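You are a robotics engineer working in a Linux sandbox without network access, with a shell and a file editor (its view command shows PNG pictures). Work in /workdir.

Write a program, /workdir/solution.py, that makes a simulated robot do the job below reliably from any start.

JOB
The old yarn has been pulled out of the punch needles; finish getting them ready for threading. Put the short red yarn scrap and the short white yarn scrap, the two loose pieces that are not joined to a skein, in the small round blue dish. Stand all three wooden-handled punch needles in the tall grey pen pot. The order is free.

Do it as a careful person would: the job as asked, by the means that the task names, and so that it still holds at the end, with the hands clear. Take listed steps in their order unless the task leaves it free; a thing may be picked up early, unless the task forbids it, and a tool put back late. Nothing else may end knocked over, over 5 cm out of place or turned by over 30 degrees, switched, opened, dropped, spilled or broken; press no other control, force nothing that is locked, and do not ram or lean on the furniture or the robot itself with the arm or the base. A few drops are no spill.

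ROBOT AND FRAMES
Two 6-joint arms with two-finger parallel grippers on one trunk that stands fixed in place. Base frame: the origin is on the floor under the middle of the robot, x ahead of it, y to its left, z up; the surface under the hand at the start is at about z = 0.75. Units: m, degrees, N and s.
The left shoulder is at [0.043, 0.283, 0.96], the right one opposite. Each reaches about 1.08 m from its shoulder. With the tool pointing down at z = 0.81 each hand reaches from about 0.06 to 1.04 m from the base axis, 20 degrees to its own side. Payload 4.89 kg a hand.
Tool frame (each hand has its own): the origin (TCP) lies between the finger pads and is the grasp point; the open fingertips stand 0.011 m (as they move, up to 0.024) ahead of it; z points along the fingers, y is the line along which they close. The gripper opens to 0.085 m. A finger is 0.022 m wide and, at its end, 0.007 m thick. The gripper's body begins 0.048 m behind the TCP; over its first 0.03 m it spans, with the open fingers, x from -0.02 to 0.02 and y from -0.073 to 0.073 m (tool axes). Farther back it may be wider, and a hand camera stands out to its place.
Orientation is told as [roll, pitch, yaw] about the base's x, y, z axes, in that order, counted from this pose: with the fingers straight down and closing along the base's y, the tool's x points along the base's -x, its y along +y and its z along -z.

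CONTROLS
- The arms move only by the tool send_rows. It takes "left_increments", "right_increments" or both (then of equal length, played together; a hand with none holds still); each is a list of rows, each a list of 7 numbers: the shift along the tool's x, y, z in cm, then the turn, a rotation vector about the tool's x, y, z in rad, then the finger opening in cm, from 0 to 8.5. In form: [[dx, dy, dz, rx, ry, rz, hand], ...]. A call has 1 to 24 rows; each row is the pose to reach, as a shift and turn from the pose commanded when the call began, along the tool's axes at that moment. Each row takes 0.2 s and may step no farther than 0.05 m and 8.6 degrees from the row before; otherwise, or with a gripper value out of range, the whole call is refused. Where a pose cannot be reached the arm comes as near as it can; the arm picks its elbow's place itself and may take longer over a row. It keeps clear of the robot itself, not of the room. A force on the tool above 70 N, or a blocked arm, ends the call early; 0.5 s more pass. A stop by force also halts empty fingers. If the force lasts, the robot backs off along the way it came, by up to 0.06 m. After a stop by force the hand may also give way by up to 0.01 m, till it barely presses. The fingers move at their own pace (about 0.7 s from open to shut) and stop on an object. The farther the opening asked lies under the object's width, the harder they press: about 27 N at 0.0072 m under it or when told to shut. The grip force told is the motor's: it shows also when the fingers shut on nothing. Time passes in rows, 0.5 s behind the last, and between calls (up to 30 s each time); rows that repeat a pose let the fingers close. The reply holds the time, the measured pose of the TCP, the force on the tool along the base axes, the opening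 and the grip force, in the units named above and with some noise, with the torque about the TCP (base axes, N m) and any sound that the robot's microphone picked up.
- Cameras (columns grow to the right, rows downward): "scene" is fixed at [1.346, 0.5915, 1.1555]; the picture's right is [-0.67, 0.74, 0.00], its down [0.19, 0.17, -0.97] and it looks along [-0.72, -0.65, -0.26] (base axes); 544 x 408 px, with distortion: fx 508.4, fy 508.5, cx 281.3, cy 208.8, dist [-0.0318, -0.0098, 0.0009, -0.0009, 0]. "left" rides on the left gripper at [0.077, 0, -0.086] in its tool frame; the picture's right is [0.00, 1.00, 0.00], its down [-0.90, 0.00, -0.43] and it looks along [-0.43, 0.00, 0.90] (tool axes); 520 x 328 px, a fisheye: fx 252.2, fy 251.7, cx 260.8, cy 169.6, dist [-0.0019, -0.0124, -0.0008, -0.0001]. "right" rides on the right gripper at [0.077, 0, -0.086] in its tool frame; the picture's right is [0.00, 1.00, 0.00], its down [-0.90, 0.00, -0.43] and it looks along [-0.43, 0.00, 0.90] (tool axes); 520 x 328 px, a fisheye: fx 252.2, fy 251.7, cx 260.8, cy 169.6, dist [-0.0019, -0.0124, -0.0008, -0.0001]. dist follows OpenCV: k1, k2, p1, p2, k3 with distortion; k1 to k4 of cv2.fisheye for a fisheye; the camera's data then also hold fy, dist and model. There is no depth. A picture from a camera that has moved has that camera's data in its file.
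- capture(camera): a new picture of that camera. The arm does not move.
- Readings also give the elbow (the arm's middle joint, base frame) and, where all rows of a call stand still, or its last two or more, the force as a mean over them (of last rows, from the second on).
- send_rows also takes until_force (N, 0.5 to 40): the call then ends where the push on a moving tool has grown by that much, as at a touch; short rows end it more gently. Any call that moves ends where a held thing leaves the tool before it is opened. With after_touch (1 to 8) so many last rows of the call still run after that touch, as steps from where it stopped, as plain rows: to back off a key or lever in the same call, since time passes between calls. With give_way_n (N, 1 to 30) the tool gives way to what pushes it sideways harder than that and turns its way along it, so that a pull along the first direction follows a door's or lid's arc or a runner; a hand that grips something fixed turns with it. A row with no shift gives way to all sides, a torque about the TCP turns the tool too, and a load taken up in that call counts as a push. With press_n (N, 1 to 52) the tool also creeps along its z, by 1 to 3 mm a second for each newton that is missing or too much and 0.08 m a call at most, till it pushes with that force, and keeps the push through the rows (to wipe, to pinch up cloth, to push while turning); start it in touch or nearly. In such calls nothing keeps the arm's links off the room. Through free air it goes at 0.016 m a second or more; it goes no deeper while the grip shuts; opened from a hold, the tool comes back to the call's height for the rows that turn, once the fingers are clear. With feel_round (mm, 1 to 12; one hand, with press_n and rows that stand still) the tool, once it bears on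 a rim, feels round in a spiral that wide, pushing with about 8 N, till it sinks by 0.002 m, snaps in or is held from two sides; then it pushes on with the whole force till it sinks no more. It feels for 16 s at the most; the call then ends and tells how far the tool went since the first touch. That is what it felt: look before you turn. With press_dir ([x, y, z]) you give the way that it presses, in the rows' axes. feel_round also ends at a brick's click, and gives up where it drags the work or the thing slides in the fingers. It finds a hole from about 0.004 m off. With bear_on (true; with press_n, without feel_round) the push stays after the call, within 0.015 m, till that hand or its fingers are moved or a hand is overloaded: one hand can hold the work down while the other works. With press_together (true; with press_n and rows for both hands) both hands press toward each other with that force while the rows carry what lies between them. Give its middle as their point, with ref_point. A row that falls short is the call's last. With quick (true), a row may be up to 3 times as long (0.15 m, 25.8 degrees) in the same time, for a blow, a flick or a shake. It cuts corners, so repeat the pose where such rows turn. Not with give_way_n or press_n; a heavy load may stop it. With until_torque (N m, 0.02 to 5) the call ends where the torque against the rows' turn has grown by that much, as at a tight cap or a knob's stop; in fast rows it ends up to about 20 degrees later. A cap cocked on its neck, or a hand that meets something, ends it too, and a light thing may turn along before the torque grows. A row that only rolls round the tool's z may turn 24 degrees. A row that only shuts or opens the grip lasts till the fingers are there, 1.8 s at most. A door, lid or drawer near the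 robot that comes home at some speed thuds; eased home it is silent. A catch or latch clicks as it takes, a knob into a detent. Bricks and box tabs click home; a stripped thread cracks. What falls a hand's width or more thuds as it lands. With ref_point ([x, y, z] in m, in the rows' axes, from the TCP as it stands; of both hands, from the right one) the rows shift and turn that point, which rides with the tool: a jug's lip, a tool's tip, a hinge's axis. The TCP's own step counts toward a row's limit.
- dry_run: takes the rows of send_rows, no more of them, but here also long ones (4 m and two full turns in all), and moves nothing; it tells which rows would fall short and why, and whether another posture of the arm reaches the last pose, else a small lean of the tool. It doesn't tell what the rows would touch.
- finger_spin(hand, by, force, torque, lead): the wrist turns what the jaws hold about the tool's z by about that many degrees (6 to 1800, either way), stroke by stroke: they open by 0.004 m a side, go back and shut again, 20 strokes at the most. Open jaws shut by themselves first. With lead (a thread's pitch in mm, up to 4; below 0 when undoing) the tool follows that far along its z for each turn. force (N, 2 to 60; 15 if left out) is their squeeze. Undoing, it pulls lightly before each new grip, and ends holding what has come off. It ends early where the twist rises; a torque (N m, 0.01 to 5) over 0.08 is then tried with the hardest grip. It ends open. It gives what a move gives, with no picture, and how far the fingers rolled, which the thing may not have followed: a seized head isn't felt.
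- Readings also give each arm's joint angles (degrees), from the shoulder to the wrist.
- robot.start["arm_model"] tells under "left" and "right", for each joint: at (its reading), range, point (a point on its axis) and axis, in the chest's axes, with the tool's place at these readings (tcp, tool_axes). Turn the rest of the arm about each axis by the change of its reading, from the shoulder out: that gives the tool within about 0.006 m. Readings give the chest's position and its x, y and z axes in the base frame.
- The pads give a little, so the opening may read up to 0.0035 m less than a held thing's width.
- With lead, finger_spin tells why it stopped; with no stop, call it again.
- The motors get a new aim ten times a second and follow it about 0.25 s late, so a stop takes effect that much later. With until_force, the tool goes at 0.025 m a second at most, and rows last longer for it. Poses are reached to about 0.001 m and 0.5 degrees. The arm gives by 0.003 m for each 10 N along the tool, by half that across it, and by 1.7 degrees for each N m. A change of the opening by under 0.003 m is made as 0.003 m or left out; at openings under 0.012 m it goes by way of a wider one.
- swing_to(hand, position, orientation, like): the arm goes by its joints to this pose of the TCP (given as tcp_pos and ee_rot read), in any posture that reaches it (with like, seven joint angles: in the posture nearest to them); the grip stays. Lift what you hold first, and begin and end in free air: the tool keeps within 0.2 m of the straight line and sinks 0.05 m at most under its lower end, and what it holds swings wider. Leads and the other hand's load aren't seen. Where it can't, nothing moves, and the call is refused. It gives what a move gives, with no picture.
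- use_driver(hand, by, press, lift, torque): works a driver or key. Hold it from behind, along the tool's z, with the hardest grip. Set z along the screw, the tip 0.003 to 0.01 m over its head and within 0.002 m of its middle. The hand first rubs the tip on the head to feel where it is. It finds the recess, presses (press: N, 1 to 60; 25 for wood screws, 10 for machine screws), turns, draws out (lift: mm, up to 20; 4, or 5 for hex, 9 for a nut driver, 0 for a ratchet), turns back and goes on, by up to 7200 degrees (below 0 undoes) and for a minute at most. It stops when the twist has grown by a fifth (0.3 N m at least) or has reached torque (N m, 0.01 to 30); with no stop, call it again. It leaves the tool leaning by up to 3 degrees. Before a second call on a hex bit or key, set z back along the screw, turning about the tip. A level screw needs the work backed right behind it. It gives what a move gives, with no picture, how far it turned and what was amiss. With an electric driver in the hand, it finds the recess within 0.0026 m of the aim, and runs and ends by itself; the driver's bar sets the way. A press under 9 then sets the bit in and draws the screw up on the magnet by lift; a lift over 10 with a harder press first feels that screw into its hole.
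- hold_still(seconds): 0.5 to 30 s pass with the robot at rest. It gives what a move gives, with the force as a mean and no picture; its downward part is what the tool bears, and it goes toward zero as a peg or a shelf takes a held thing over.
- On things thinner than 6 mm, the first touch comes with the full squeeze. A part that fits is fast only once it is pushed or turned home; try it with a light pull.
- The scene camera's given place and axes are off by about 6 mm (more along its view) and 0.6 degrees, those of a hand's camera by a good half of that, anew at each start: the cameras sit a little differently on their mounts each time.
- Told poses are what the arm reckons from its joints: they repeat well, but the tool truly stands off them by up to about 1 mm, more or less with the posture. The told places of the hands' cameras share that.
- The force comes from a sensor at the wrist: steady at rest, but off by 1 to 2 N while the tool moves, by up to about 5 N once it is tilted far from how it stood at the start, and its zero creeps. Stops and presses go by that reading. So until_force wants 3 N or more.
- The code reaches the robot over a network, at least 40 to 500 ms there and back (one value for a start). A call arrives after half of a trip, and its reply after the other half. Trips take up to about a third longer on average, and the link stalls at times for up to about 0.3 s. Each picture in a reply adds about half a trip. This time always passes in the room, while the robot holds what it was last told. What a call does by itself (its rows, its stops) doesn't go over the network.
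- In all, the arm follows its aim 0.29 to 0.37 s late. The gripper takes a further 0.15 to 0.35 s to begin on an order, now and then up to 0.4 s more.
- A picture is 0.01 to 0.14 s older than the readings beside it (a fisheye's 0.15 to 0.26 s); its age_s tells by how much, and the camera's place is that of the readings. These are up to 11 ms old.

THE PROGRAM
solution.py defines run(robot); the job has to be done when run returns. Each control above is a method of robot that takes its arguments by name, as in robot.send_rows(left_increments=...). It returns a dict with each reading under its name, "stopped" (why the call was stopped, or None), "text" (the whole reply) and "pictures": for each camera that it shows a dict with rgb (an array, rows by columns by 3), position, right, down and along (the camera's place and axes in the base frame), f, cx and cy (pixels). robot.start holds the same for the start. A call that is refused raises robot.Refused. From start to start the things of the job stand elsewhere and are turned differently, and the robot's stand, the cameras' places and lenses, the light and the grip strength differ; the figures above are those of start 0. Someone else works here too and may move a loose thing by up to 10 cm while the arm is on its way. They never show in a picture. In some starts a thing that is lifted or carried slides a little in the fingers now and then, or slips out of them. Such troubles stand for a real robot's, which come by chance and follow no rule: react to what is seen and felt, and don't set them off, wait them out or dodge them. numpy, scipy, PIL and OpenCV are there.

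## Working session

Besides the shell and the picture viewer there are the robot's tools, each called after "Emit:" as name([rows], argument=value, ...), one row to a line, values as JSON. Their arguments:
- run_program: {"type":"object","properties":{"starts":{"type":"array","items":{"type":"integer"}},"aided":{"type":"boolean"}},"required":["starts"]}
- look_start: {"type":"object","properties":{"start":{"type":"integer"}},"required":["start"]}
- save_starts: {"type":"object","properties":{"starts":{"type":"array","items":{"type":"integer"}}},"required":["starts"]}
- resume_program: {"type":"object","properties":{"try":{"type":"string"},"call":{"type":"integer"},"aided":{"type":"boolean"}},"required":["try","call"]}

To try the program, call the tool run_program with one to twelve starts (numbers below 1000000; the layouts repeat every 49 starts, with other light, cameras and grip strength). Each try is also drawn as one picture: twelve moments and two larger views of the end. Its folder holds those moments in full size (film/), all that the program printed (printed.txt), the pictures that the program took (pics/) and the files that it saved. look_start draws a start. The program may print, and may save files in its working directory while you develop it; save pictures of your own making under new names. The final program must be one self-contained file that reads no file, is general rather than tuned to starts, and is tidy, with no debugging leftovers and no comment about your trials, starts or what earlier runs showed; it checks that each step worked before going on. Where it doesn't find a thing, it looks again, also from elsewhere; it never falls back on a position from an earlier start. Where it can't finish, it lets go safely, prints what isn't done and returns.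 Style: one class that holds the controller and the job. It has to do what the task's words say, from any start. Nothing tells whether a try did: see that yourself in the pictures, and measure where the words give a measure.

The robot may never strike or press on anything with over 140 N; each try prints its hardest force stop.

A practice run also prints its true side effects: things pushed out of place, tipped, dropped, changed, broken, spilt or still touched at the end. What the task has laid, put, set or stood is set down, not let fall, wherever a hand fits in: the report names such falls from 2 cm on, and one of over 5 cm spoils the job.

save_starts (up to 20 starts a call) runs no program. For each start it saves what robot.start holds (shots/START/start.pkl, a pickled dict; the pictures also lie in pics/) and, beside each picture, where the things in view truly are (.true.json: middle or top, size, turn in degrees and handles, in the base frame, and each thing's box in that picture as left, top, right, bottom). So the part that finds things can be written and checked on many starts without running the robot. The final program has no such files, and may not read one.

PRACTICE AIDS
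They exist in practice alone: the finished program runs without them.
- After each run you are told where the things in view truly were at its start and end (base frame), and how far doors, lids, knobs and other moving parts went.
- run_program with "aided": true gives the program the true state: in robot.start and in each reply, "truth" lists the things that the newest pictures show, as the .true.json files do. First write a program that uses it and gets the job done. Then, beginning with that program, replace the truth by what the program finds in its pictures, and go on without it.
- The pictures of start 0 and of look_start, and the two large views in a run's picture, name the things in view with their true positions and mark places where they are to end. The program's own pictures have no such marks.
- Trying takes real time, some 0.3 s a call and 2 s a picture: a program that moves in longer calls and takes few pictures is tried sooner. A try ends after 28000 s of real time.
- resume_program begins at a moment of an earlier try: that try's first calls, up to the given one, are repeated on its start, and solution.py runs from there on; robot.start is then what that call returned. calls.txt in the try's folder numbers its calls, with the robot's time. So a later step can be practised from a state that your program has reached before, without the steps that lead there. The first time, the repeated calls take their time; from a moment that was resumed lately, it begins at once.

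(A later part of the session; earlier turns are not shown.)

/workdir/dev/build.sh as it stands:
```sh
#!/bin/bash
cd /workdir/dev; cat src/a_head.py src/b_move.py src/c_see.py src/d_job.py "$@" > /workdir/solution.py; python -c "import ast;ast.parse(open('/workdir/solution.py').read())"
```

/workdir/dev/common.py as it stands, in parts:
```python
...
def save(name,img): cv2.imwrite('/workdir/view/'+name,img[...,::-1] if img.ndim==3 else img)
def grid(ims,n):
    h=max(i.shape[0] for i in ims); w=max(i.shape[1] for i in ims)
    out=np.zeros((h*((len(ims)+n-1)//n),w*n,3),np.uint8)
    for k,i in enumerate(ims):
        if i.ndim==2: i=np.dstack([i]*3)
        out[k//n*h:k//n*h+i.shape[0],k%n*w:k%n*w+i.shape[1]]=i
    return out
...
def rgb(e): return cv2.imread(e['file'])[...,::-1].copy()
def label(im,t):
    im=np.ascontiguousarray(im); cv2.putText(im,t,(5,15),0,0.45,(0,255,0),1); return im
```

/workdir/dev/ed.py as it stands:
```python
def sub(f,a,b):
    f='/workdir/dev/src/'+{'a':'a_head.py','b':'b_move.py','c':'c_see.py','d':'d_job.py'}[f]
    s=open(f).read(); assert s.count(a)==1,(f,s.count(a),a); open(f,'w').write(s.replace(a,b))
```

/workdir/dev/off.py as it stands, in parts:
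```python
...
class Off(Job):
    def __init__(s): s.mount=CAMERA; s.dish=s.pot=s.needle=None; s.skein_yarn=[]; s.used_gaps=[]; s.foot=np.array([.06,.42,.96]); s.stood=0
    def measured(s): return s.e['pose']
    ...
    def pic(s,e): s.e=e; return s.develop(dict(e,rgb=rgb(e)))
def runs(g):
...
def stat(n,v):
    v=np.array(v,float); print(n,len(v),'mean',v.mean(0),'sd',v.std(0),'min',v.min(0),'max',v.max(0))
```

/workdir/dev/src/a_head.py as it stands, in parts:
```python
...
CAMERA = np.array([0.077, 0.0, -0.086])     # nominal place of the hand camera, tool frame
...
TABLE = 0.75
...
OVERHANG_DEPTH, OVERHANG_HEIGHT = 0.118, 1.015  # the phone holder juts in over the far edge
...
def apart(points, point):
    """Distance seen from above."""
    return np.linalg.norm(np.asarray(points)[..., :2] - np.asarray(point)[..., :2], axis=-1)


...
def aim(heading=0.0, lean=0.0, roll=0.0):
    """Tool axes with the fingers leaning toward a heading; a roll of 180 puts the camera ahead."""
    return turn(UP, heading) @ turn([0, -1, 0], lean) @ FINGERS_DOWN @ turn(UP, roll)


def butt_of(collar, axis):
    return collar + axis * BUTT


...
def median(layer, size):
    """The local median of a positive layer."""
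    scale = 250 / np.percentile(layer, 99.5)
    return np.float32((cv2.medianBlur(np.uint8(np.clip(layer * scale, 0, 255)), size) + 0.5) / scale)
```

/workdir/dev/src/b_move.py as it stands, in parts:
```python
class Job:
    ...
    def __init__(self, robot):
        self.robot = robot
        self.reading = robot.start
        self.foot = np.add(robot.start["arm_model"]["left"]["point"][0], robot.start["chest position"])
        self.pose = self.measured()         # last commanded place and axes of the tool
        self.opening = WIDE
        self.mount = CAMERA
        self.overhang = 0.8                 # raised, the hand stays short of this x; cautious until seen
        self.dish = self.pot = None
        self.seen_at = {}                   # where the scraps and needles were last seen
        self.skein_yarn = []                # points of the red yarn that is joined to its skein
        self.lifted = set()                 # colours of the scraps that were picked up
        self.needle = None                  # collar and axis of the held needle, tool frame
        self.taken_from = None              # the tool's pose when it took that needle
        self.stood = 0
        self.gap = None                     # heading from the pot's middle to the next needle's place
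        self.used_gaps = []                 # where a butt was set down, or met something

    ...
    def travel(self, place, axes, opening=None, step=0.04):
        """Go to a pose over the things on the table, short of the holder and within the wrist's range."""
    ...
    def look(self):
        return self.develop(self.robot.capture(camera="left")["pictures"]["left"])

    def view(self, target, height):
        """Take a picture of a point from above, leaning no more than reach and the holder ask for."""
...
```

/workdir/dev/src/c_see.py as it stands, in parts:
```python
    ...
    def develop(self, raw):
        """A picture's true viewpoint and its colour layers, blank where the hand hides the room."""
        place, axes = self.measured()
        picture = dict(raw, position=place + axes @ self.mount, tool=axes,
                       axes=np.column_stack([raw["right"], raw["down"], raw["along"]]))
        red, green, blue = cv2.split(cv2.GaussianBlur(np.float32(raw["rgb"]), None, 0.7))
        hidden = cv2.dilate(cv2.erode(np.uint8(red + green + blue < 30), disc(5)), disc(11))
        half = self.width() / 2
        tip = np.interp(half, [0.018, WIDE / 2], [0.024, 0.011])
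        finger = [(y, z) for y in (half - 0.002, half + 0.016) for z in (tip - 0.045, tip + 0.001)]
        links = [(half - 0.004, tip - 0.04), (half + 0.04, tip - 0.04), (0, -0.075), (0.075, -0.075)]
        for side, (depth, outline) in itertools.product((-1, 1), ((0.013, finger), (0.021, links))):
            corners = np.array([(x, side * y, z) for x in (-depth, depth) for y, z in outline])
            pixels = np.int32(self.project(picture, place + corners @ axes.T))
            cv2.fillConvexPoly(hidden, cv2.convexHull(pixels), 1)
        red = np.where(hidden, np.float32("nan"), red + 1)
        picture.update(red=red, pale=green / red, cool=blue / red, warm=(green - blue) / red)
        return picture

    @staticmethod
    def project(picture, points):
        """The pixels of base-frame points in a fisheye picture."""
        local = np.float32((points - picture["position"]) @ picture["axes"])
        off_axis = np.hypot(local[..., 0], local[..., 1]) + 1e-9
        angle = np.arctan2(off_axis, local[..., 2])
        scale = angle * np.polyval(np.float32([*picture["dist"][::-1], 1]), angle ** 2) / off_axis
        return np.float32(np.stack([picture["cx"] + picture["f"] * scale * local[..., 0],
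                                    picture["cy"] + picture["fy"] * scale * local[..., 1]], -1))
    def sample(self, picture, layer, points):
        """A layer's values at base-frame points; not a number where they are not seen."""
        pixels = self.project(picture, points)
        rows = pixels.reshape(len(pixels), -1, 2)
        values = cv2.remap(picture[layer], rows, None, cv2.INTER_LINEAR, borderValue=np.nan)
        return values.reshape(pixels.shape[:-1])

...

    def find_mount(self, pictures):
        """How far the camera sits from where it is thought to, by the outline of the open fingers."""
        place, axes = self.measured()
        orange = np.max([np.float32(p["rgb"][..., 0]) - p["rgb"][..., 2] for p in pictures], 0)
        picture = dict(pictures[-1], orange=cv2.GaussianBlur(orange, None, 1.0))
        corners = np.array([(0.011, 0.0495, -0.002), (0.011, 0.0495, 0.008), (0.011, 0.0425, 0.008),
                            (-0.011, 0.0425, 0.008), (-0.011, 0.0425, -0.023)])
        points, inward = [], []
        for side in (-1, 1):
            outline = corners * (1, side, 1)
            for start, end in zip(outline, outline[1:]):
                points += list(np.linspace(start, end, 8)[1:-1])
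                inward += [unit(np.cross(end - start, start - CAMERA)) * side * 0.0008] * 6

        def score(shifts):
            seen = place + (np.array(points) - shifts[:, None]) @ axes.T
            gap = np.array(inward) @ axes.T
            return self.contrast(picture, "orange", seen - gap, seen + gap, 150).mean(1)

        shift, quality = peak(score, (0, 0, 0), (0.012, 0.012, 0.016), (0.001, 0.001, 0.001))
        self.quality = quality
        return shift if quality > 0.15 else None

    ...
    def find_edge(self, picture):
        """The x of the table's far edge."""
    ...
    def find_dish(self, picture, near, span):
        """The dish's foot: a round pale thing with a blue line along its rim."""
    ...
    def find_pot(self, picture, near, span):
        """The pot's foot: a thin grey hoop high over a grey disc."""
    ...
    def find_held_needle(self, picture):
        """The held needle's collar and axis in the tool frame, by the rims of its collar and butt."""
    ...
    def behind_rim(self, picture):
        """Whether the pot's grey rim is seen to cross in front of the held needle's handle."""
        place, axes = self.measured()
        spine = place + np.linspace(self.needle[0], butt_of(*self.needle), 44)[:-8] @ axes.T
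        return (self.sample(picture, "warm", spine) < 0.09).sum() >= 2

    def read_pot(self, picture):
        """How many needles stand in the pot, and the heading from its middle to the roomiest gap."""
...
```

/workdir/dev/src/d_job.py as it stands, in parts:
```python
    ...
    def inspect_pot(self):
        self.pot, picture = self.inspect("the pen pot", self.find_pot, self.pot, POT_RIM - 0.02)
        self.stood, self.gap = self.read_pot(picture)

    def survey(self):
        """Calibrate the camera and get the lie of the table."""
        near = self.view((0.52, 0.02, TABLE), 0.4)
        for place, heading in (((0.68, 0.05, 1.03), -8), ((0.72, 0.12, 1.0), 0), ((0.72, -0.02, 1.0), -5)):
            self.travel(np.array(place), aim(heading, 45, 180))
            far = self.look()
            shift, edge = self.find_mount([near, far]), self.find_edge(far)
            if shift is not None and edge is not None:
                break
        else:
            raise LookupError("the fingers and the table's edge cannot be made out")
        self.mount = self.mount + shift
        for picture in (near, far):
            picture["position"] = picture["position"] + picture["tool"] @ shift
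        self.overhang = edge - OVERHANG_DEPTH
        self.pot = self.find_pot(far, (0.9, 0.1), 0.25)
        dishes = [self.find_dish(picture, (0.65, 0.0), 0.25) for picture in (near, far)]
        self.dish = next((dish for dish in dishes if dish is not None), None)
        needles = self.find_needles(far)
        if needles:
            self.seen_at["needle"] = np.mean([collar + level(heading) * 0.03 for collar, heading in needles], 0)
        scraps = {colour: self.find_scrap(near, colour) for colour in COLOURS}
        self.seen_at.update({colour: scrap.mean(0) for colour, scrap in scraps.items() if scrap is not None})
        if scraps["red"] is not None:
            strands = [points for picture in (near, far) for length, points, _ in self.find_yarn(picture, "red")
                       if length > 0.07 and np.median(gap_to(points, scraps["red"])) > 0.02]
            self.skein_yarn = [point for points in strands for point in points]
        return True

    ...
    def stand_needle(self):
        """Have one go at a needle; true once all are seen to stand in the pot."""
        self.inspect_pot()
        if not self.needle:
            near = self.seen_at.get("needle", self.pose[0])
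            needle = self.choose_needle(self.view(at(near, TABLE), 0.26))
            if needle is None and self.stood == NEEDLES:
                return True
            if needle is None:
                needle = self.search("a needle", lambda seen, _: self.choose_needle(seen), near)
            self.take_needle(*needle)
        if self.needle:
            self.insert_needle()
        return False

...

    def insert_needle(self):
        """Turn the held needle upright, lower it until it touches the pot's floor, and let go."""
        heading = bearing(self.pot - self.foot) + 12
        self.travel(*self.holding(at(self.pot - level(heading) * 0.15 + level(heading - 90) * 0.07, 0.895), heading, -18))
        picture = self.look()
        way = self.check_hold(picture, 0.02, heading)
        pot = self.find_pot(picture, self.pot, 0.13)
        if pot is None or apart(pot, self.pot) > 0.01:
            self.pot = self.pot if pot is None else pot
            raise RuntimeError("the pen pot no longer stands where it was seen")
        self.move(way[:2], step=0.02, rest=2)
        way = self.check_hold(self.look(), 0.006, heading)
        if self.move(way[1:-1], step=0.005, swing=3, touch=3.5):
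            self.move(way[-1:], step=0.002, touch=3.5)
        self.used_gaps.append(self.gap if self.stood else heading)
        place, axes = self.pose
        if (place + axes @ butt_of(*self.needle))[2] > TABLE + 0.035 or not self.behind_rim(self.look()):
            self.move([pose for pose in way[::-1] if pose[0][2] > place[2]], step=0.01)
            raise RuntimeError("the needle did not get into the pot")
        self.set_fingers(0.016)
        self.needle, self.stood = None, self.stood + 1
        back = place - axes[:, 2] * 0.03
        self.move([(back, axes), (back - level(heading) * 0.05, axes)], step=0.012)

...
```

View /workdir/view/a.png

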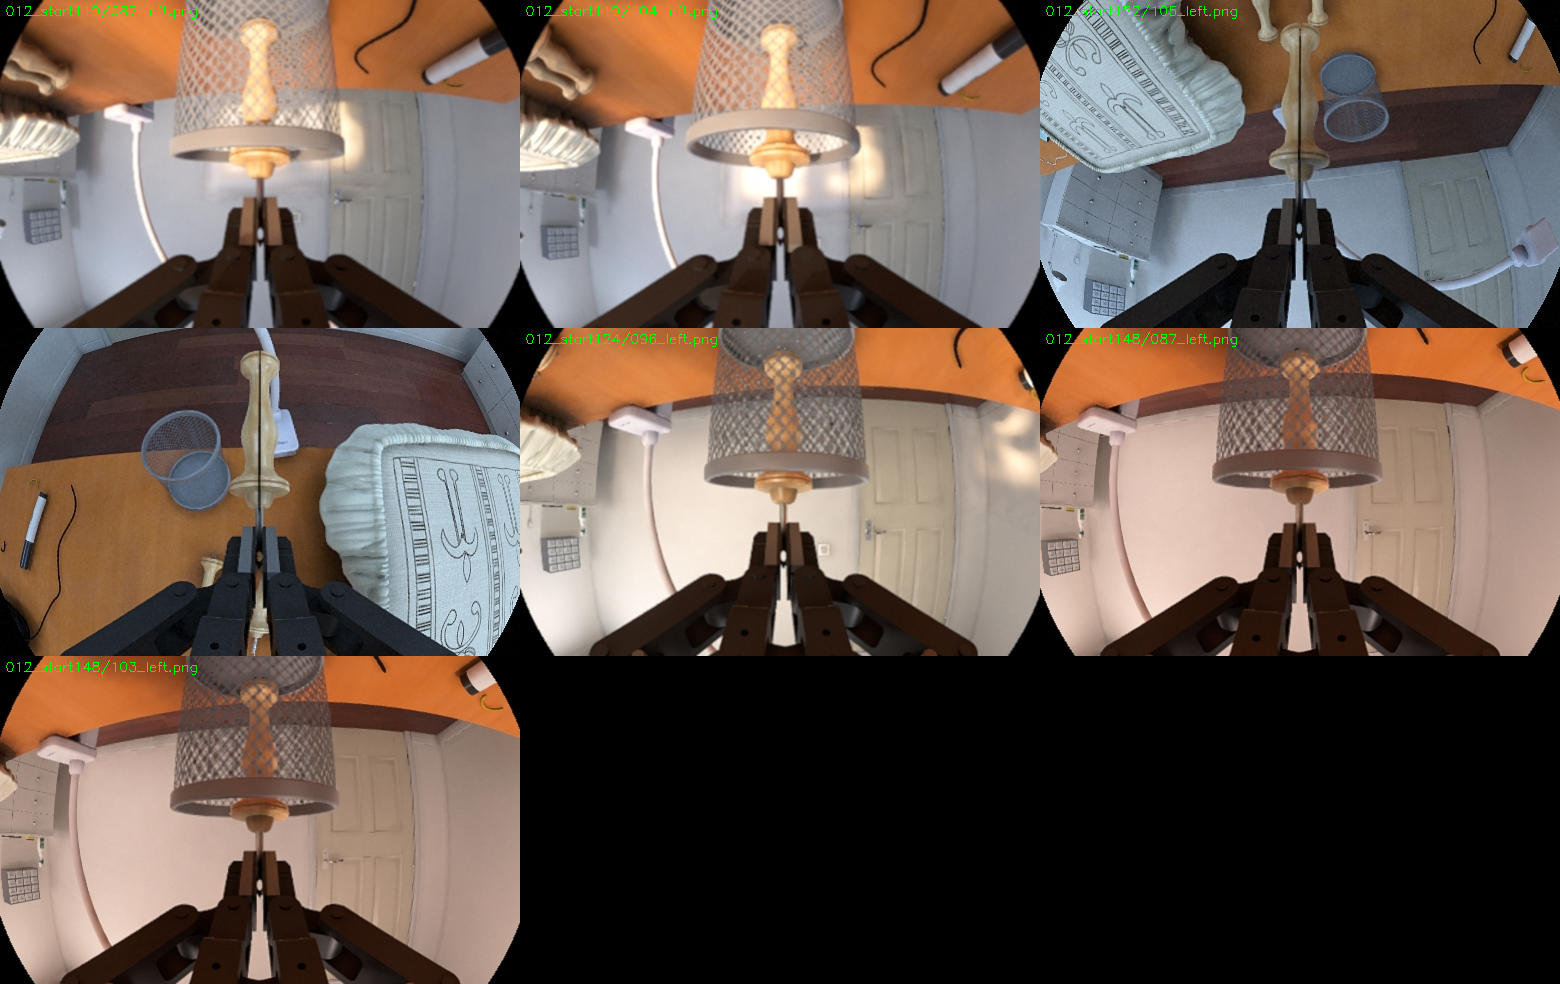

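```bash
cd /workdir/dev; cat > t16.py <<'E'
from off import *
ims=[];A=[]
for r,j,es in runs('0[01]*'):
    if r<'007': continue
    e=es[1]; p=j.pic(e); im=np.float32(p['rgb']); edge=j.find_edge(p)
    px=cv2.GaussianBlur(im,None,1).reshape(-1,3); px=px[px.sum(1)>150]
    cool=px[:,2]/px[:,0]; t=np.median(px[cool<np.percentile(cool,25)],0)
    b=px[(px[:,2]>np.percentile(px[:,2],75))&(px.max(1)<250)]; w=np.median(b/b[:,:1],0)
    A.append([t[0],t[1]/t[0],t[2]/t[0],w[1],w[2],t[1]/t[0]/w[1],t[2]/t[0]/w[2]]); ims.append((w[2],r,p['rgb'],w))
stat('',A); A=np.array(A); print(np.corrcoef(A.T))
ims.sort(key=lambda x:x[0]); sel=ims[:4]+ims[-4:]
save('a.png',grid([label(cv2.resize(i[2],None,fx=.6,fy=.6),i[1]) for i in sel]+[cv2.resize(np.uint8(np.clip(i[2]/i[3]*i[3][1],0,255)),None,fx=.6,fy=.6) for i in sel],4))
E
python t16.py
```

```text
 54 mean [196.14   0.58   0.28   0.96   0.92   0.6    0.31] sd [23.43  0.02  0.02  0.03  0.06  0.01  0.01] min [135.63   0.53   0.23   0.88   0.78   0.58   0.28] max [249.77   0.68   0.38   1.13   1.21   0.64   0.33]
[[ 1.    0.15  0.17 -0.2  -0.04  0.71  0.48]
 [ 0.15  1.    0.91  0.9   0.9   0.62  0.59]
 [ 0.17  0.91  1.    0.83  0.93  0.56  0.74]
 [-0.2   0.9   0.83  1.    0.93  0.22  0.32]
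 [-0.04  0.9   0.93  0.93  1.    0.33  0.43]
 [ 0.71  0.62  0.56  0.22  0.33  1.    0.75]
 [ 0.48  0.59  0.74  0.32  0.43  0.75  1.  ]]
```

View /workdir/view/a.png

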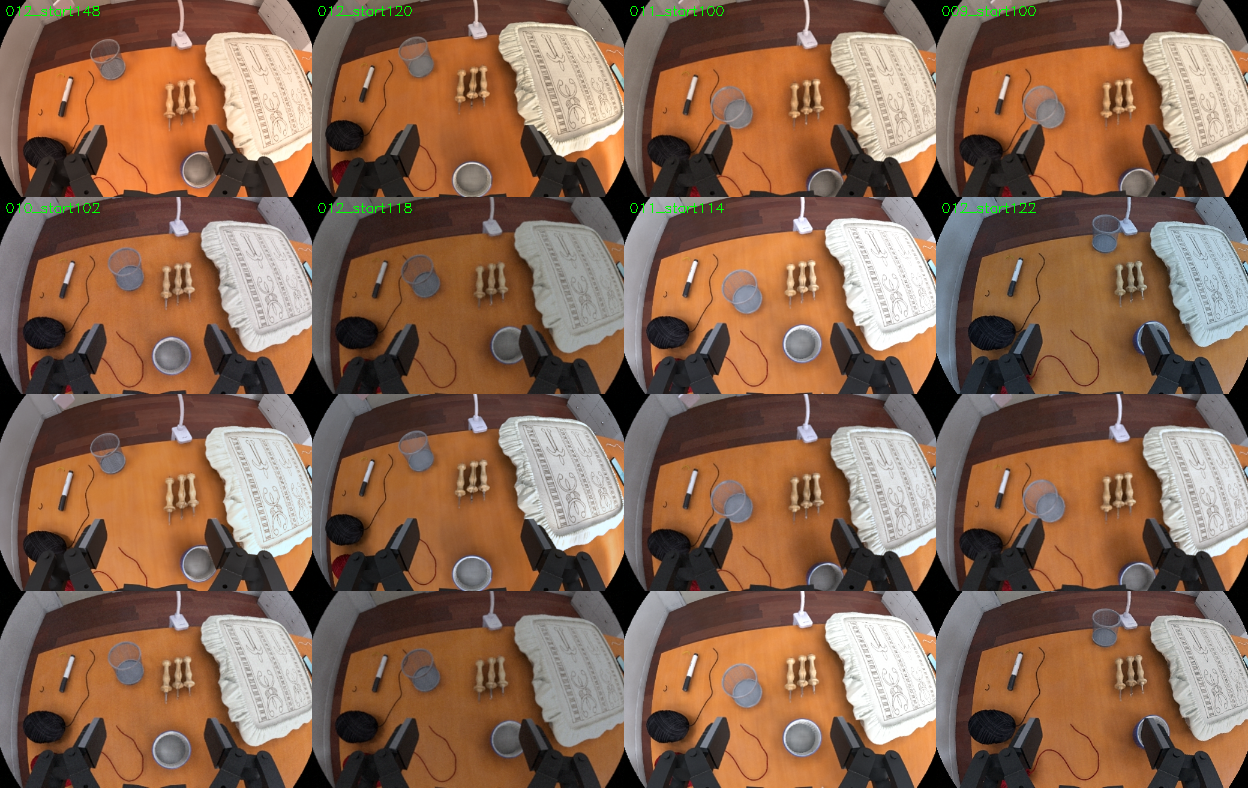

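Emit:
save_starts(starts=[196,197,198,199,200,201,202,203,204,205,206,207,208,209,210,211,212,213,214,215])

```text
shots/196: start.pkl, pics/000_scene.true.json, pics/000_right.true.json, pics/000_left.true.json
shots/197: start.pkl, pics/000_scene.true.json, pics/000_right.true.json, pics/000_left.true.json
shots/198: start.pkl, pics/000_scene.true.json, pics/000_right.true.json, pics/000_left.true.json
shots/199: start.pkl, pics/000_scene.true.json, pics/000_right.true.json, pics/000_left.true.json
shots/200: start.pkl, pics/000_scene.true.json, pics/000_right.true.json, pics/000_left.true.json
shots/201: start.pkl, pics/000_scene.true.json, pics/000_right.true.json, pics/000_left.true.json
shots/202: start.pkl, pics/000_scene.true.json, pics/000_right.true.json, pics/000_left.true.json
shots/203: start.pkl, pics/000_scene.true.json, pics/000_right.true.json, pics/000_left.true.json
shots/204: start.pkl, pics/000_scene.true.json, pics/000_right.true.json, pics/000_left.true.json
shots/205: start.pkl, pics/000_scene.true.json, pics/000_right.true.json, pics/000_left.true.json
shots/206: start.pkl, pics/000_scene.true.json, pics/000_right.true.json, pics/000_left.true.json
shots/207: start.pkl, pics/000_scene.true.json, pics/000_right.true.json, pics/000_left.true.json
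shots/208: start.pkl, pics/000_scene.true.json, pics/000_right.true.json, pics/000_left.true.json
shots/209: start.pkl, pics/000_scene.true.json, pics/000_right.true.json, pics/000_left.true.json
shots/210: start.pkl, pics/000_scene.true.json, pics/000_right.true.json, pics/000_left.true.json
shots/211: start.pkl, pics/000_scene.true.json, pics/000_right.true.json, pics/000_left.true.json
shots/212: start.pkl, pics/000_scene.true.json, pics/000_right.true.json, pics/000_left.true.json
shots/213: start.pkl, pics/000_scene.true.json, pics/000_right.true.json, pics/000_left.true.json
shots/214: start.pkl, pics/000_scene.true.json, pics/000_right.true.json, pics/000_left.true.json
shots/215: start.pkl, pics/000_scene.true.json, pics/000_right.true.json, pics/000_left.true.json
```

```bash
cd /workdir/dev; python - <<'E'
from ed import *
sub('c','''cv2.split(cv2.GaussianBlur(np.float32(raw["rgb"]), None, 0.7))''','''cv2.split(cv2.GaussianBlur(np.float32(raw["rgb"] * self.balance), None, 0.7))''')
sub('b','''        self.mount = CAMERA
''','''        self.mount = CAMERA
        self.balance = np.ones(3)           # gains that undo the camera's colour cast
''')
sub('c','''    def find_mount(''','''    @staticmethod
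    def find_balance(picture):
        """The gains that give the picture's bright, colourless things their usual tint."""
        pixels = cv2.GaussianBlur(np.float32(picture["rgb"]), None, 1).reshape(-1, 3)
        pixels = pixels[(pixels[:, 2] > np.percentile(pixels[:, 2], 80)) & (pixels.max(1) < 250)]
        return np.array([1, 0.96, 0.92]) / np.median(pixels / pixels[:, :1], 0)

    def find_mount(''')
E
cat > t16.py <<'E'
from off import *
A=[]
for r,j,es in runs('0[01]*'):
    if r<'007': continue
    j.balance=np.ones(3); j.balance=j.find_balance(j.pic(es[1])); p=j.pic(es[0]); 
    A.append([*j.balance[1:],np.nanmedian(p['pale'][60:200,150:370]),np.nanmedian(p['cool'][60:200,150:370])])
np.set_printoptions(precision=3); stat('',A)
E
sed -i 's/s.mount=CAMERA;/s.mount=CAMERA; s.balance=np.ones(3);/' off.py; python t16.py; ls /workdir/shots | wc -l
```

```text
 54 mean [0.995 1.002 0.588 0.306] sd [0.032 0.062 0.01  0.011] min [0.849 0.763 0.563 0.273] max [1.091 1.183 0.613 0.33 ]
50
```

Emit:
save_starts(starts=[255,256,257,258,259,260,261,262,263,264,265,266,267,268,269,270,271,272,273,274])

```text
shots/255: start.pkl, pics/000_scene.true.json, pics/000_right.true.json, pics/000_left.true.json
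shots/256: start.pkl, pics/000_scene.true.json, pics/000_right.true.json, pics/000_left.true.json
shots/257: start.pkl, pics/000_scene.true.json, pics/000_right.true.json, pics/000_left.true.json
shots/258: start.pkl, pics/000_scene.true.json, pics/000_right.true.json, pics/000_left.true.json
shots/259: start.pkl, pics/000_scene.true.json, pics/000_right.true.json, pics/000_left.true.json
shots/260: start.pkl, pics/000_scene.true.json, pics/000_right.true.json, pics/000_left.true.json
shots/261: start.pkl, pics/000_scene.true.json, pics/000_right.true.json, pics/000_left.true.json
shots/262: start.pkl, pics/000_scene.true.json, pics/000_right.true.json, pics/000_left.true.json
shots/263: start.pkl, pics/000_scene.true.json, pics/000_right.true.json, pics/000_left.true.json
shots/264: start.pkl, pics/000_scene.true.json, pics/000_right.true.json, pics/000_left.true.json
shots/265: start.pkl, pics/000_scene.true.json, pics/000_right.true.json, pics/000_left.true.json
shots/266: start.pkl, pics/000_scene.true.json, pics/000_right.true.json, pics/000_left.true.json
shots/267: start.pkl, pics/000_scene.true.json, pics/000_right.true.json, pics/000_left.true.json
shots/268: start.pkl, pics/000_scene.true.json, pics/000_right.true.json, pics/000_left.true.json
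shots/269: start.pkl, pics/000_scene.true.json, pics/000_right.true.json, pics/000_left.true.json
shots/270: start.pkl, pics/000_scene.true.json, pics/000_right.true.json, pics/000_left.true.json
shots/271: start.pkl, pics/000_scene.true.json, pics/000_right.true.json, pics/000_left.true.json
shots/272: start.pkl, pics/000_scene.true.json, pics/000_right.true.json, pics/000_left.true.json
shots/273: start.pkl, pics/000_scene.true.json, pics/000_right.true.json, pics/000_left.true.json
shots/274: start.pkl, pics/000_scene.true.json, pics/000_right.true.json, pics/000_left.true.json
```

Emit:
save_starts(starts=[294,295,296,297,298,299,300,301,302,303,314,315,316,317,318,319,320,321,322,323])

```text
shots/294: start.pkl, pics/000_scene.true.json, pics/000_right.true.json, pics/000_left.true.json
shots/295: start.pkl, pics/000_scene.true.json, pics/000_right.true.json, pics/000_left.true.json
shots/296: start.pkl, pics/000_scene.true.json, pics/000_right.true.json, pics/000_left.true.json
shots/297: start.pkl, pics/000_scene.true.json, pics/000_right.true.json, pics/000_left.true.json
shots/298: start.pkl, pics/000_scene.true.json, pics/000_right.true.json, pics/000_left.true.json
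shots/299: start.pkl, pics/000_scene.true.json, pics/000_right.true.json, pics/000_left.true.json
shots/300: start.pkl, pics/000_scene.true.json, pics/000_right.true.json, pics/000_left.true.json
shots/301: start.pkl, pics/000_scene.true.json, pics/000_right.true.json, pics/000_left.true.json
shots/302: start.pkl, pics/000_scene.true.json, pics/000_right.true.json, pics/000_left.true.json
shots/303: start.pkl, pics/000_scene.true.json, pics/000_right.true.json, pics/000_left.true.json
shots/314: start.pkl, pics/000_scene.true.json, pics/000_right.true.json, pics/000_left.true.json
shots/315: start.pkl, pics/000_scene.true.json, pics/000_right.true.json, pics/000_left.true.json
shots/316: start.pkl, pics/000_scene.true.json, pics/000_right.true.json, pics/000_left.true.json
shots/317: start.pkl, pics/000_scene.true.json, pics/000_right.true.json, pics/000_left.true.json
shots/318: start.pkl, pics/000_scene.true.json, pics/000_right.true.json, pics/000_left.true.json
shots/319: start.pkl, pics/000_scene.true.json, pics/000_right.true.json, pics/000_left.true.json
shots/320: start.pkl, pics/000_scene.true.json, pics/000_right.true.json, pics/000_left.true.json
shots/321: start.pkl, pics/000_scene.true.json, pics/000_right.true.json, pics/000_left.true.json
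shots/322: start.pkl, pics/000_scene.true.json, pics/000_right.true.json, pics/000_left.true.json
shots/323: start.pkl, pics/000_scene.true.json, pics/000_right.true.json, pics/000_left.true.json
```

Emit:
save_starts(starts=[343,344,346,350,351,354,356,357,361,362,363,364,365,366,367,368,369,370,371,372])

```text
shots/343: start.pkl, pics/000_scene.true.json, pics/000_right.true.json, pics/000_left.true.json
shots/344: start.pkl, pics/000_scene.true.json, pics/000_right.true.json, pics/000_left.true.json
shots/346: start.pkl, pics/000_scene.true.json, pics/000_right.true.json, pics/000_left.true.json
shots/350: start.pkl, pics/000_scene.true.json, pics/000_right.true.json, pics/000_left.true.json
shots/351: start.pkl, pics/000_scene.true.json, pics/000_right.true.json, pics/000_left.true.json
shots/354: start.pkl, pics/000_scene.true.json, pics/000_right.true.json, pics/000_left.true.json
shots/356: start.pkl, pics/000_scene.true.json, pics/000_right.true.json, pics/000_left.true.json
shots/357: start.pkl, pics/000_scene.true.json, pics/000_right.true.json, pics/000_left.true.json
shots/361: start.pkl, pics/000_scene.true.json, pics/000_right.true.json, pics/000_left.true.json
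shots/362: start.pkl, pics/000_scene.true.json, pics/000_right.true.json, pics/000_left.true.json
shots/363: start.pkl, pics/000_scene.true.json, pics/000_right.true.json, pics/000_left.true.json
shots/364: start.pkl, pics/000_scene.true.json, pics/000_right.true.json, pics/000_left.true.json
shots/365: start.pkl, pics/000_scene.true.json, pics/000_right.true.json, pics/000_left.true.json
shots/366: start.pkl, pics/000_scene.true.json, pics/000_right.true.json, pics/000_left.true.json
shots/367: start.pkl, pics/000_scene.true.json, pics/000_right.true.json, pics/000_left.true.json
shots/368: start.pkl, pics/000_scene.true.json, pics/000_right.true.json, pics/000_left.true.json
shots/369: start.pkl, pics/000_scene.true.json, pics/000_right.true.json, pics/000_left.true.json
shots/370: start.pkl, pics/000_scene.true.json, pics/000_right.true.json, pics/000_left.true.json
shots/371: start.pkl, pics/000_scene.true.json, pics/000_right.true.json, pics/000_left.true.json
shots/372: start.pkl, pics/000_scene.true.json, pics/000_right.true.json, pics/000_left.true.json
```

```bash
cd /workdir/dev; cat > t17.py <<'E'
from common import *
import os
A=[]
for s in sorted(int(x) for x in os.listdir('/workdir/shots') if x.isdigit()):
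    im=cv2.imread(f'/workdir/shots/{s}/pics/000_left.png')[...,::-1]; f=np.float32(im); b=cv2.GaussianBlur(f,None,1.5)+1
    t=(b[...,2]/b[...,0]<0.55)&((b[...,1]-b[...,2])/b[...,0]>0.2)&(b[...,0]>50); t=cv2.erode(np.uint8(t),np.ones((7,7)))>0
    m=np.median(b[t],0); g=f[...,0]; gr=np.hypot(cv2.Sobel(g,-1,1,0),cv2.Sobel(g,-1,0,1))
    A.append((s,m[0],m[1]/m[0],m[2]/m[0],np.median(abs((f-b+1)[t]))/m[0],np.percentile(gr,99.7)/m[0],np.percentile(b[t][:,1],97)/np.percentile(b[t][:,1],15),im))
ims=[]
for k,n,ends in((1,'bright',(0,1,-1,-2)),(2,'pale',(0,-1)),(3,'cool',(0,1,-1,-2)),(4,'noise',(-1,-2)),(5,'sharp',(0,1)),(6,'uneven',(-1,-2,-3,-4,-5,-6))):
    B=sorted(A,key=lambda a:a[k])
    for i in ends: ims.append(label(cv2.resize(B[i][-1],None,fx=.55,fy=.55),f'{B[i][0]} {n} {B[i][k]:.3f}'))
save('a.png',grid(ims,5))
E
python t17.py
```

```text
(no output)
```

View /workdir/view/a.png

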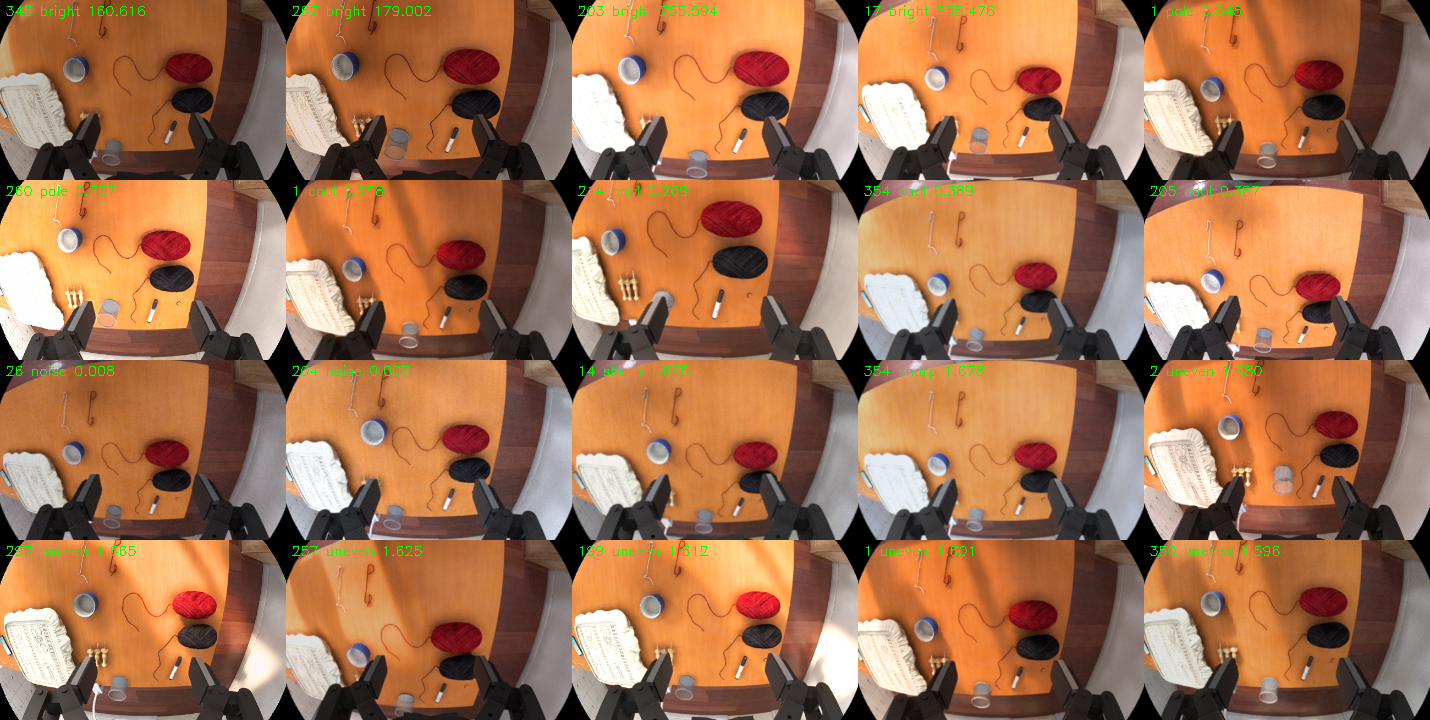

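```bash
cd /workdir/dev; python - <<'E'
from ed import *
s=open('src/d_job.py').read()
a=s.index('    def survey'); b=s.index('        self.overhang = edge')
s=s[:a]+'''    def calibrate(self):
        """Find the camera's colour cast, how it sits on its mount, and the table's far edge."""
        above = self.view((0.52, 0.02, TABLE), 0.4)
        for place, heading in (((0.68, 0.05, 1.03), -8), ((0.72, 0.12, 1.0), 0), ((0.72, -0.02, 1.0), -5)):
            self.travel(np.array(place), aim(heading, 45, 180))
            ahead = self.look()
            self.balance, shift = self.find_balance(ahead), self.find_mount([above, ahead])
            if shift is not None:
                self.mount = self.mount + shift
                edge = self.find_edge(self.develop(ahead))
                if edge is not None:
                    self.overhang = edge - OVERHANG_DEPTH
                    return
        raise LookupError("the fingers and the table's edge cannot be made out")

    def survey(self):
        """Note roughly where the things of the job are, and which red yarn is joined to its skein."""
        self.calibrate()
        far, near = self.look(), self.view((0.52, 0.02, TABLE), 0.4)
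'''+s[b:].split('\n',1)[1]
open('src/d_job.py','w').write(s)
sub('d','''        self.inspect_pot()
        if not self.needle:
''','''        before = self.pot
        self.inspect_pot()
        confirmed = bool(self.needle) and apart(before, self.pot) < 0.006
        if not self.needle:
''')
sub('d','self.insert_needle()','self.insert_needle(confirmed)')
sub('d','''    def insert_needle(self):
        """Turn the held needle upright, lower it until it touches the pot's floor, and let go."""
''','''    def insert_needle(self, confirmed):
        """Turn the held needle upright, lower it until it touches the pot's floor, and let go.

        The pot has to be made out on the way, unless a second close look has just confirmed its place.
        """
''')
sub('d','''        if pot is None or apart(pot, self.pot) > 0.01:
            self.pot = self.pot if pot is None else pot
''','''        if not (confirmed if pot is None else apart(pot, self.pot) < 0.01):
''')
sub('d','''        if (place + axes @ butt_of(*self.needle))[2] > TABLE + 0.035 or not self.behind_rim(self.look()):
''','''        deep = (place + axes @ butt_of(*self.needle))[2] < TABLE + 0.035
        if not (deep and (confirmed or self.behind_rim(self.look()))):
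''')
sub('c','spine) < 0.09).sum() >= 2','spine) < 0.13).sum() >= 2')
s=open('off.py').read()
s=s.replace("        j.bias=","        j.balance=j.find_balance(dict(rgb=rgb(es[1])))\n        j.bias=")
open('off.py','w').write(s)
E
cat > t13.py <<'E'
from off import *
S={}
for r,j,es in runs(sys.argv[1]):
    for k,e in enumerate(es):
        t=e['tag']
        if t.startswith('insert'):
            p=j.pic(e); c,a=j.needle=e['needle']; P,R=e['pose']; bz=(P+R@butt_of(c,a))[2]
            w=j.sample(p,'warm',P+np.linspace(c,butt_of(c,a),44)[:-8]@R.T)
            if bz<0.8: S.setdefault('in',[]).append([np.sort(w)[1]])
            elif (R@a)[0]<0:
                f=j.find_pot(p,e['pot'],0.13); S.setdefault('stage',[]).append([*j.quality,99 if f is None else 1000*apart(f,e['pot'])])
                if f is None or apart(f,e['pot'])>.007: print(r,e['file'][-12:],'stage',S['stage'][-1])
                j.find_held_needle(p); S.setdefault('held1',[]).append(j.quality)
            else: S.setdefault('out',[]).append([np.sort(w)[1]]); j.find_held_needle(p); S.setdefault('held2',[]).append(j.quality)
        if t.startswith('inspect_pot'):
            p=j.pic(e); j.pot=j.find_pot(p,e['pot'],0.13); S.setdefault('pot'+str(bool(e['needle'])),[]).append(j.quality)
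            if j.pot is not None: j.read_pot(p); S.setdefault('fill%d'%e['stood'],[]).append([j.quality])
            else: print(r,e['file'][-12:],'no pot',j.quality)
        if t=='stow_scrap':
            p=j.pic(e); j.find_pot(p,(0.5,0),0.2); S.setdefault('nopot',[]).append([j.quality[0]+j.quality[1]/2])
        if t=='stand_needle':
            p=j.pic(e); j.find_dish(p,(0.98,0.05),0.2); S.setdefault('nodish',[]).append([j.quality[0]+j.quality[1]/3])
for k,v in sorted(S.items()): stat(k,v)
E
(python t13.py '010*' > o1.txt 2>&1 &) ; python t13.py '012*' > o2.txt 2>&1; cat o1.txt o2.txt
```

```text
Traceback (most recent call last):
  File "/workdir/dev/t13.py", line 16, in <module>
    p=j.pic(e); j.pot=j.find_pot(p,e['pot'],0.13); S.setdefault('pot'+str(bool(e['needle'])),[]).append(j.quality)
                      ~~~~~~~~~~^^^^^^^^^^^^^^^^^
  File "<string>", line 416, in find_pot
  File "<string>", line 74, in at
TypeError: 'NoneType' object is not subscriptable
```

```bash
cd /workdir/dev; sed -i "s/if t.startswith('inspect_pot'):/if t.startswith('inspect_pot') and e['pot'] is not None:/" t13.py; python t13.py '012*' > o2.txt 2>&1; cat o1.txt o2.txt
```

```text
fill0 13 mean [0.] sd [0.] min [0.] max [0.]
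fill1 12 mean [0.2] sd [0.04] min [0.13] max [0.26]
fill2 16 mean [0.35] sd [0.05] min [0.29] max [0.44]
fill3 12 mean [0.55] sd [0.02] min [0.52] max [0.6]
held1 41 mean [ 2.91 -3.47 -4.16  0.47  0.3 ] sd [2.62 1.97 2.39 0.07 0.09] min [  0.44  -7.11 -11.11   0.3    0.12] max [12.    2.   -1.67  0.65  0.48]
held2 41 mean [ 0.76 -0.15 -2.2   0.67  0.45] sd [1.16 0.57 1.81 0.05 0.11] min [-0.89 -1.56 -9.89  0.54  0.2 ] max [5.33 1.56 1.22 0.75 0.69]
in 36 mean [0.02] sd [0.03] min [-0.05] max [0.07]
nodish 49 mean [0.22] sd [0.05] min [0.09] max [0.28]
nopot 48 mean [0.11] sd [0.07] min [0.02] max [0.23]
out 41 mean [0.22] sd [0.02] min [0.19] max [0.26]
potFalse 49 mean [0.77 0.53] sd [0.14 0.17] min [0.49 0.06] max [1.   0.83]
potTrue 4 mean [0.74 0.6 ] sd [0.03 0.02] min [0.7  0.57] max [0.77 0.64]
stage 41 mean [0.6  0.63 2.58] sd [0.13 0.03 1.27] min [0.35 0.57 0.39] max [0.86 0.73 4.92]
fill0 23 mean [0.] sd [0.01] min [0.] max [0.03]
fill1 17 mean [0.23] sd [0.04] min [0.15] max [0.28]
fill2 13 mean [0.38] sd [0.03] min [0.32] max [0.44]
fill3 11 mean [0.54] sd [0.04] min [0.48] max [0.64]
held1 53 mean [ 2.33 -3.37 -3.49  0.52  0.33] sd [1.19 1.75 1.71 0.08 0.11] min [ 0.   -6.89 -8.33  0.37  0.16] max [ 6.   -0.22  2.56  0.71  0.59]
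held2 48 mean [ 1.22 -0.02 -2.41  0.64  0.44] sd [1.26 0.99 1.76 0.11 0.12] min [-0.67 -3.33 -8.44  0.43  0.13] max [6.89 3.56 0.67 0.78 0.64]
in 47 mean [0.04] sd [0.04] min [-0.02] max [0.1]
nodish 45 mean [0.21] sd [0.05] min [0.09] max [0.25]
nopot 48 mean [0.09] sd [0.07] min [0.01] max [0.23]
out 48 mean [0.24] sd [0.02] min [0.17] max [0.29]
potFalse 44 mean [0.78 0.56] sd [0.13 0.18] min [0.52 0.09] max [1.   0.86]
potTrue 20 mean [0.69 0.66] sd [0.06 0.09] min [0.6  0.44] max [0.79 0.82]
stage 53 mean [0.61 0.63 3.23] sd [0.1  0.03 2.04] min [0.45 0.55 0.39] max [0.81 0.71 6.9 ]
```

```bash
cd /workdir/dev; ./build.sh wrap.py
```

```text
(no output)
```

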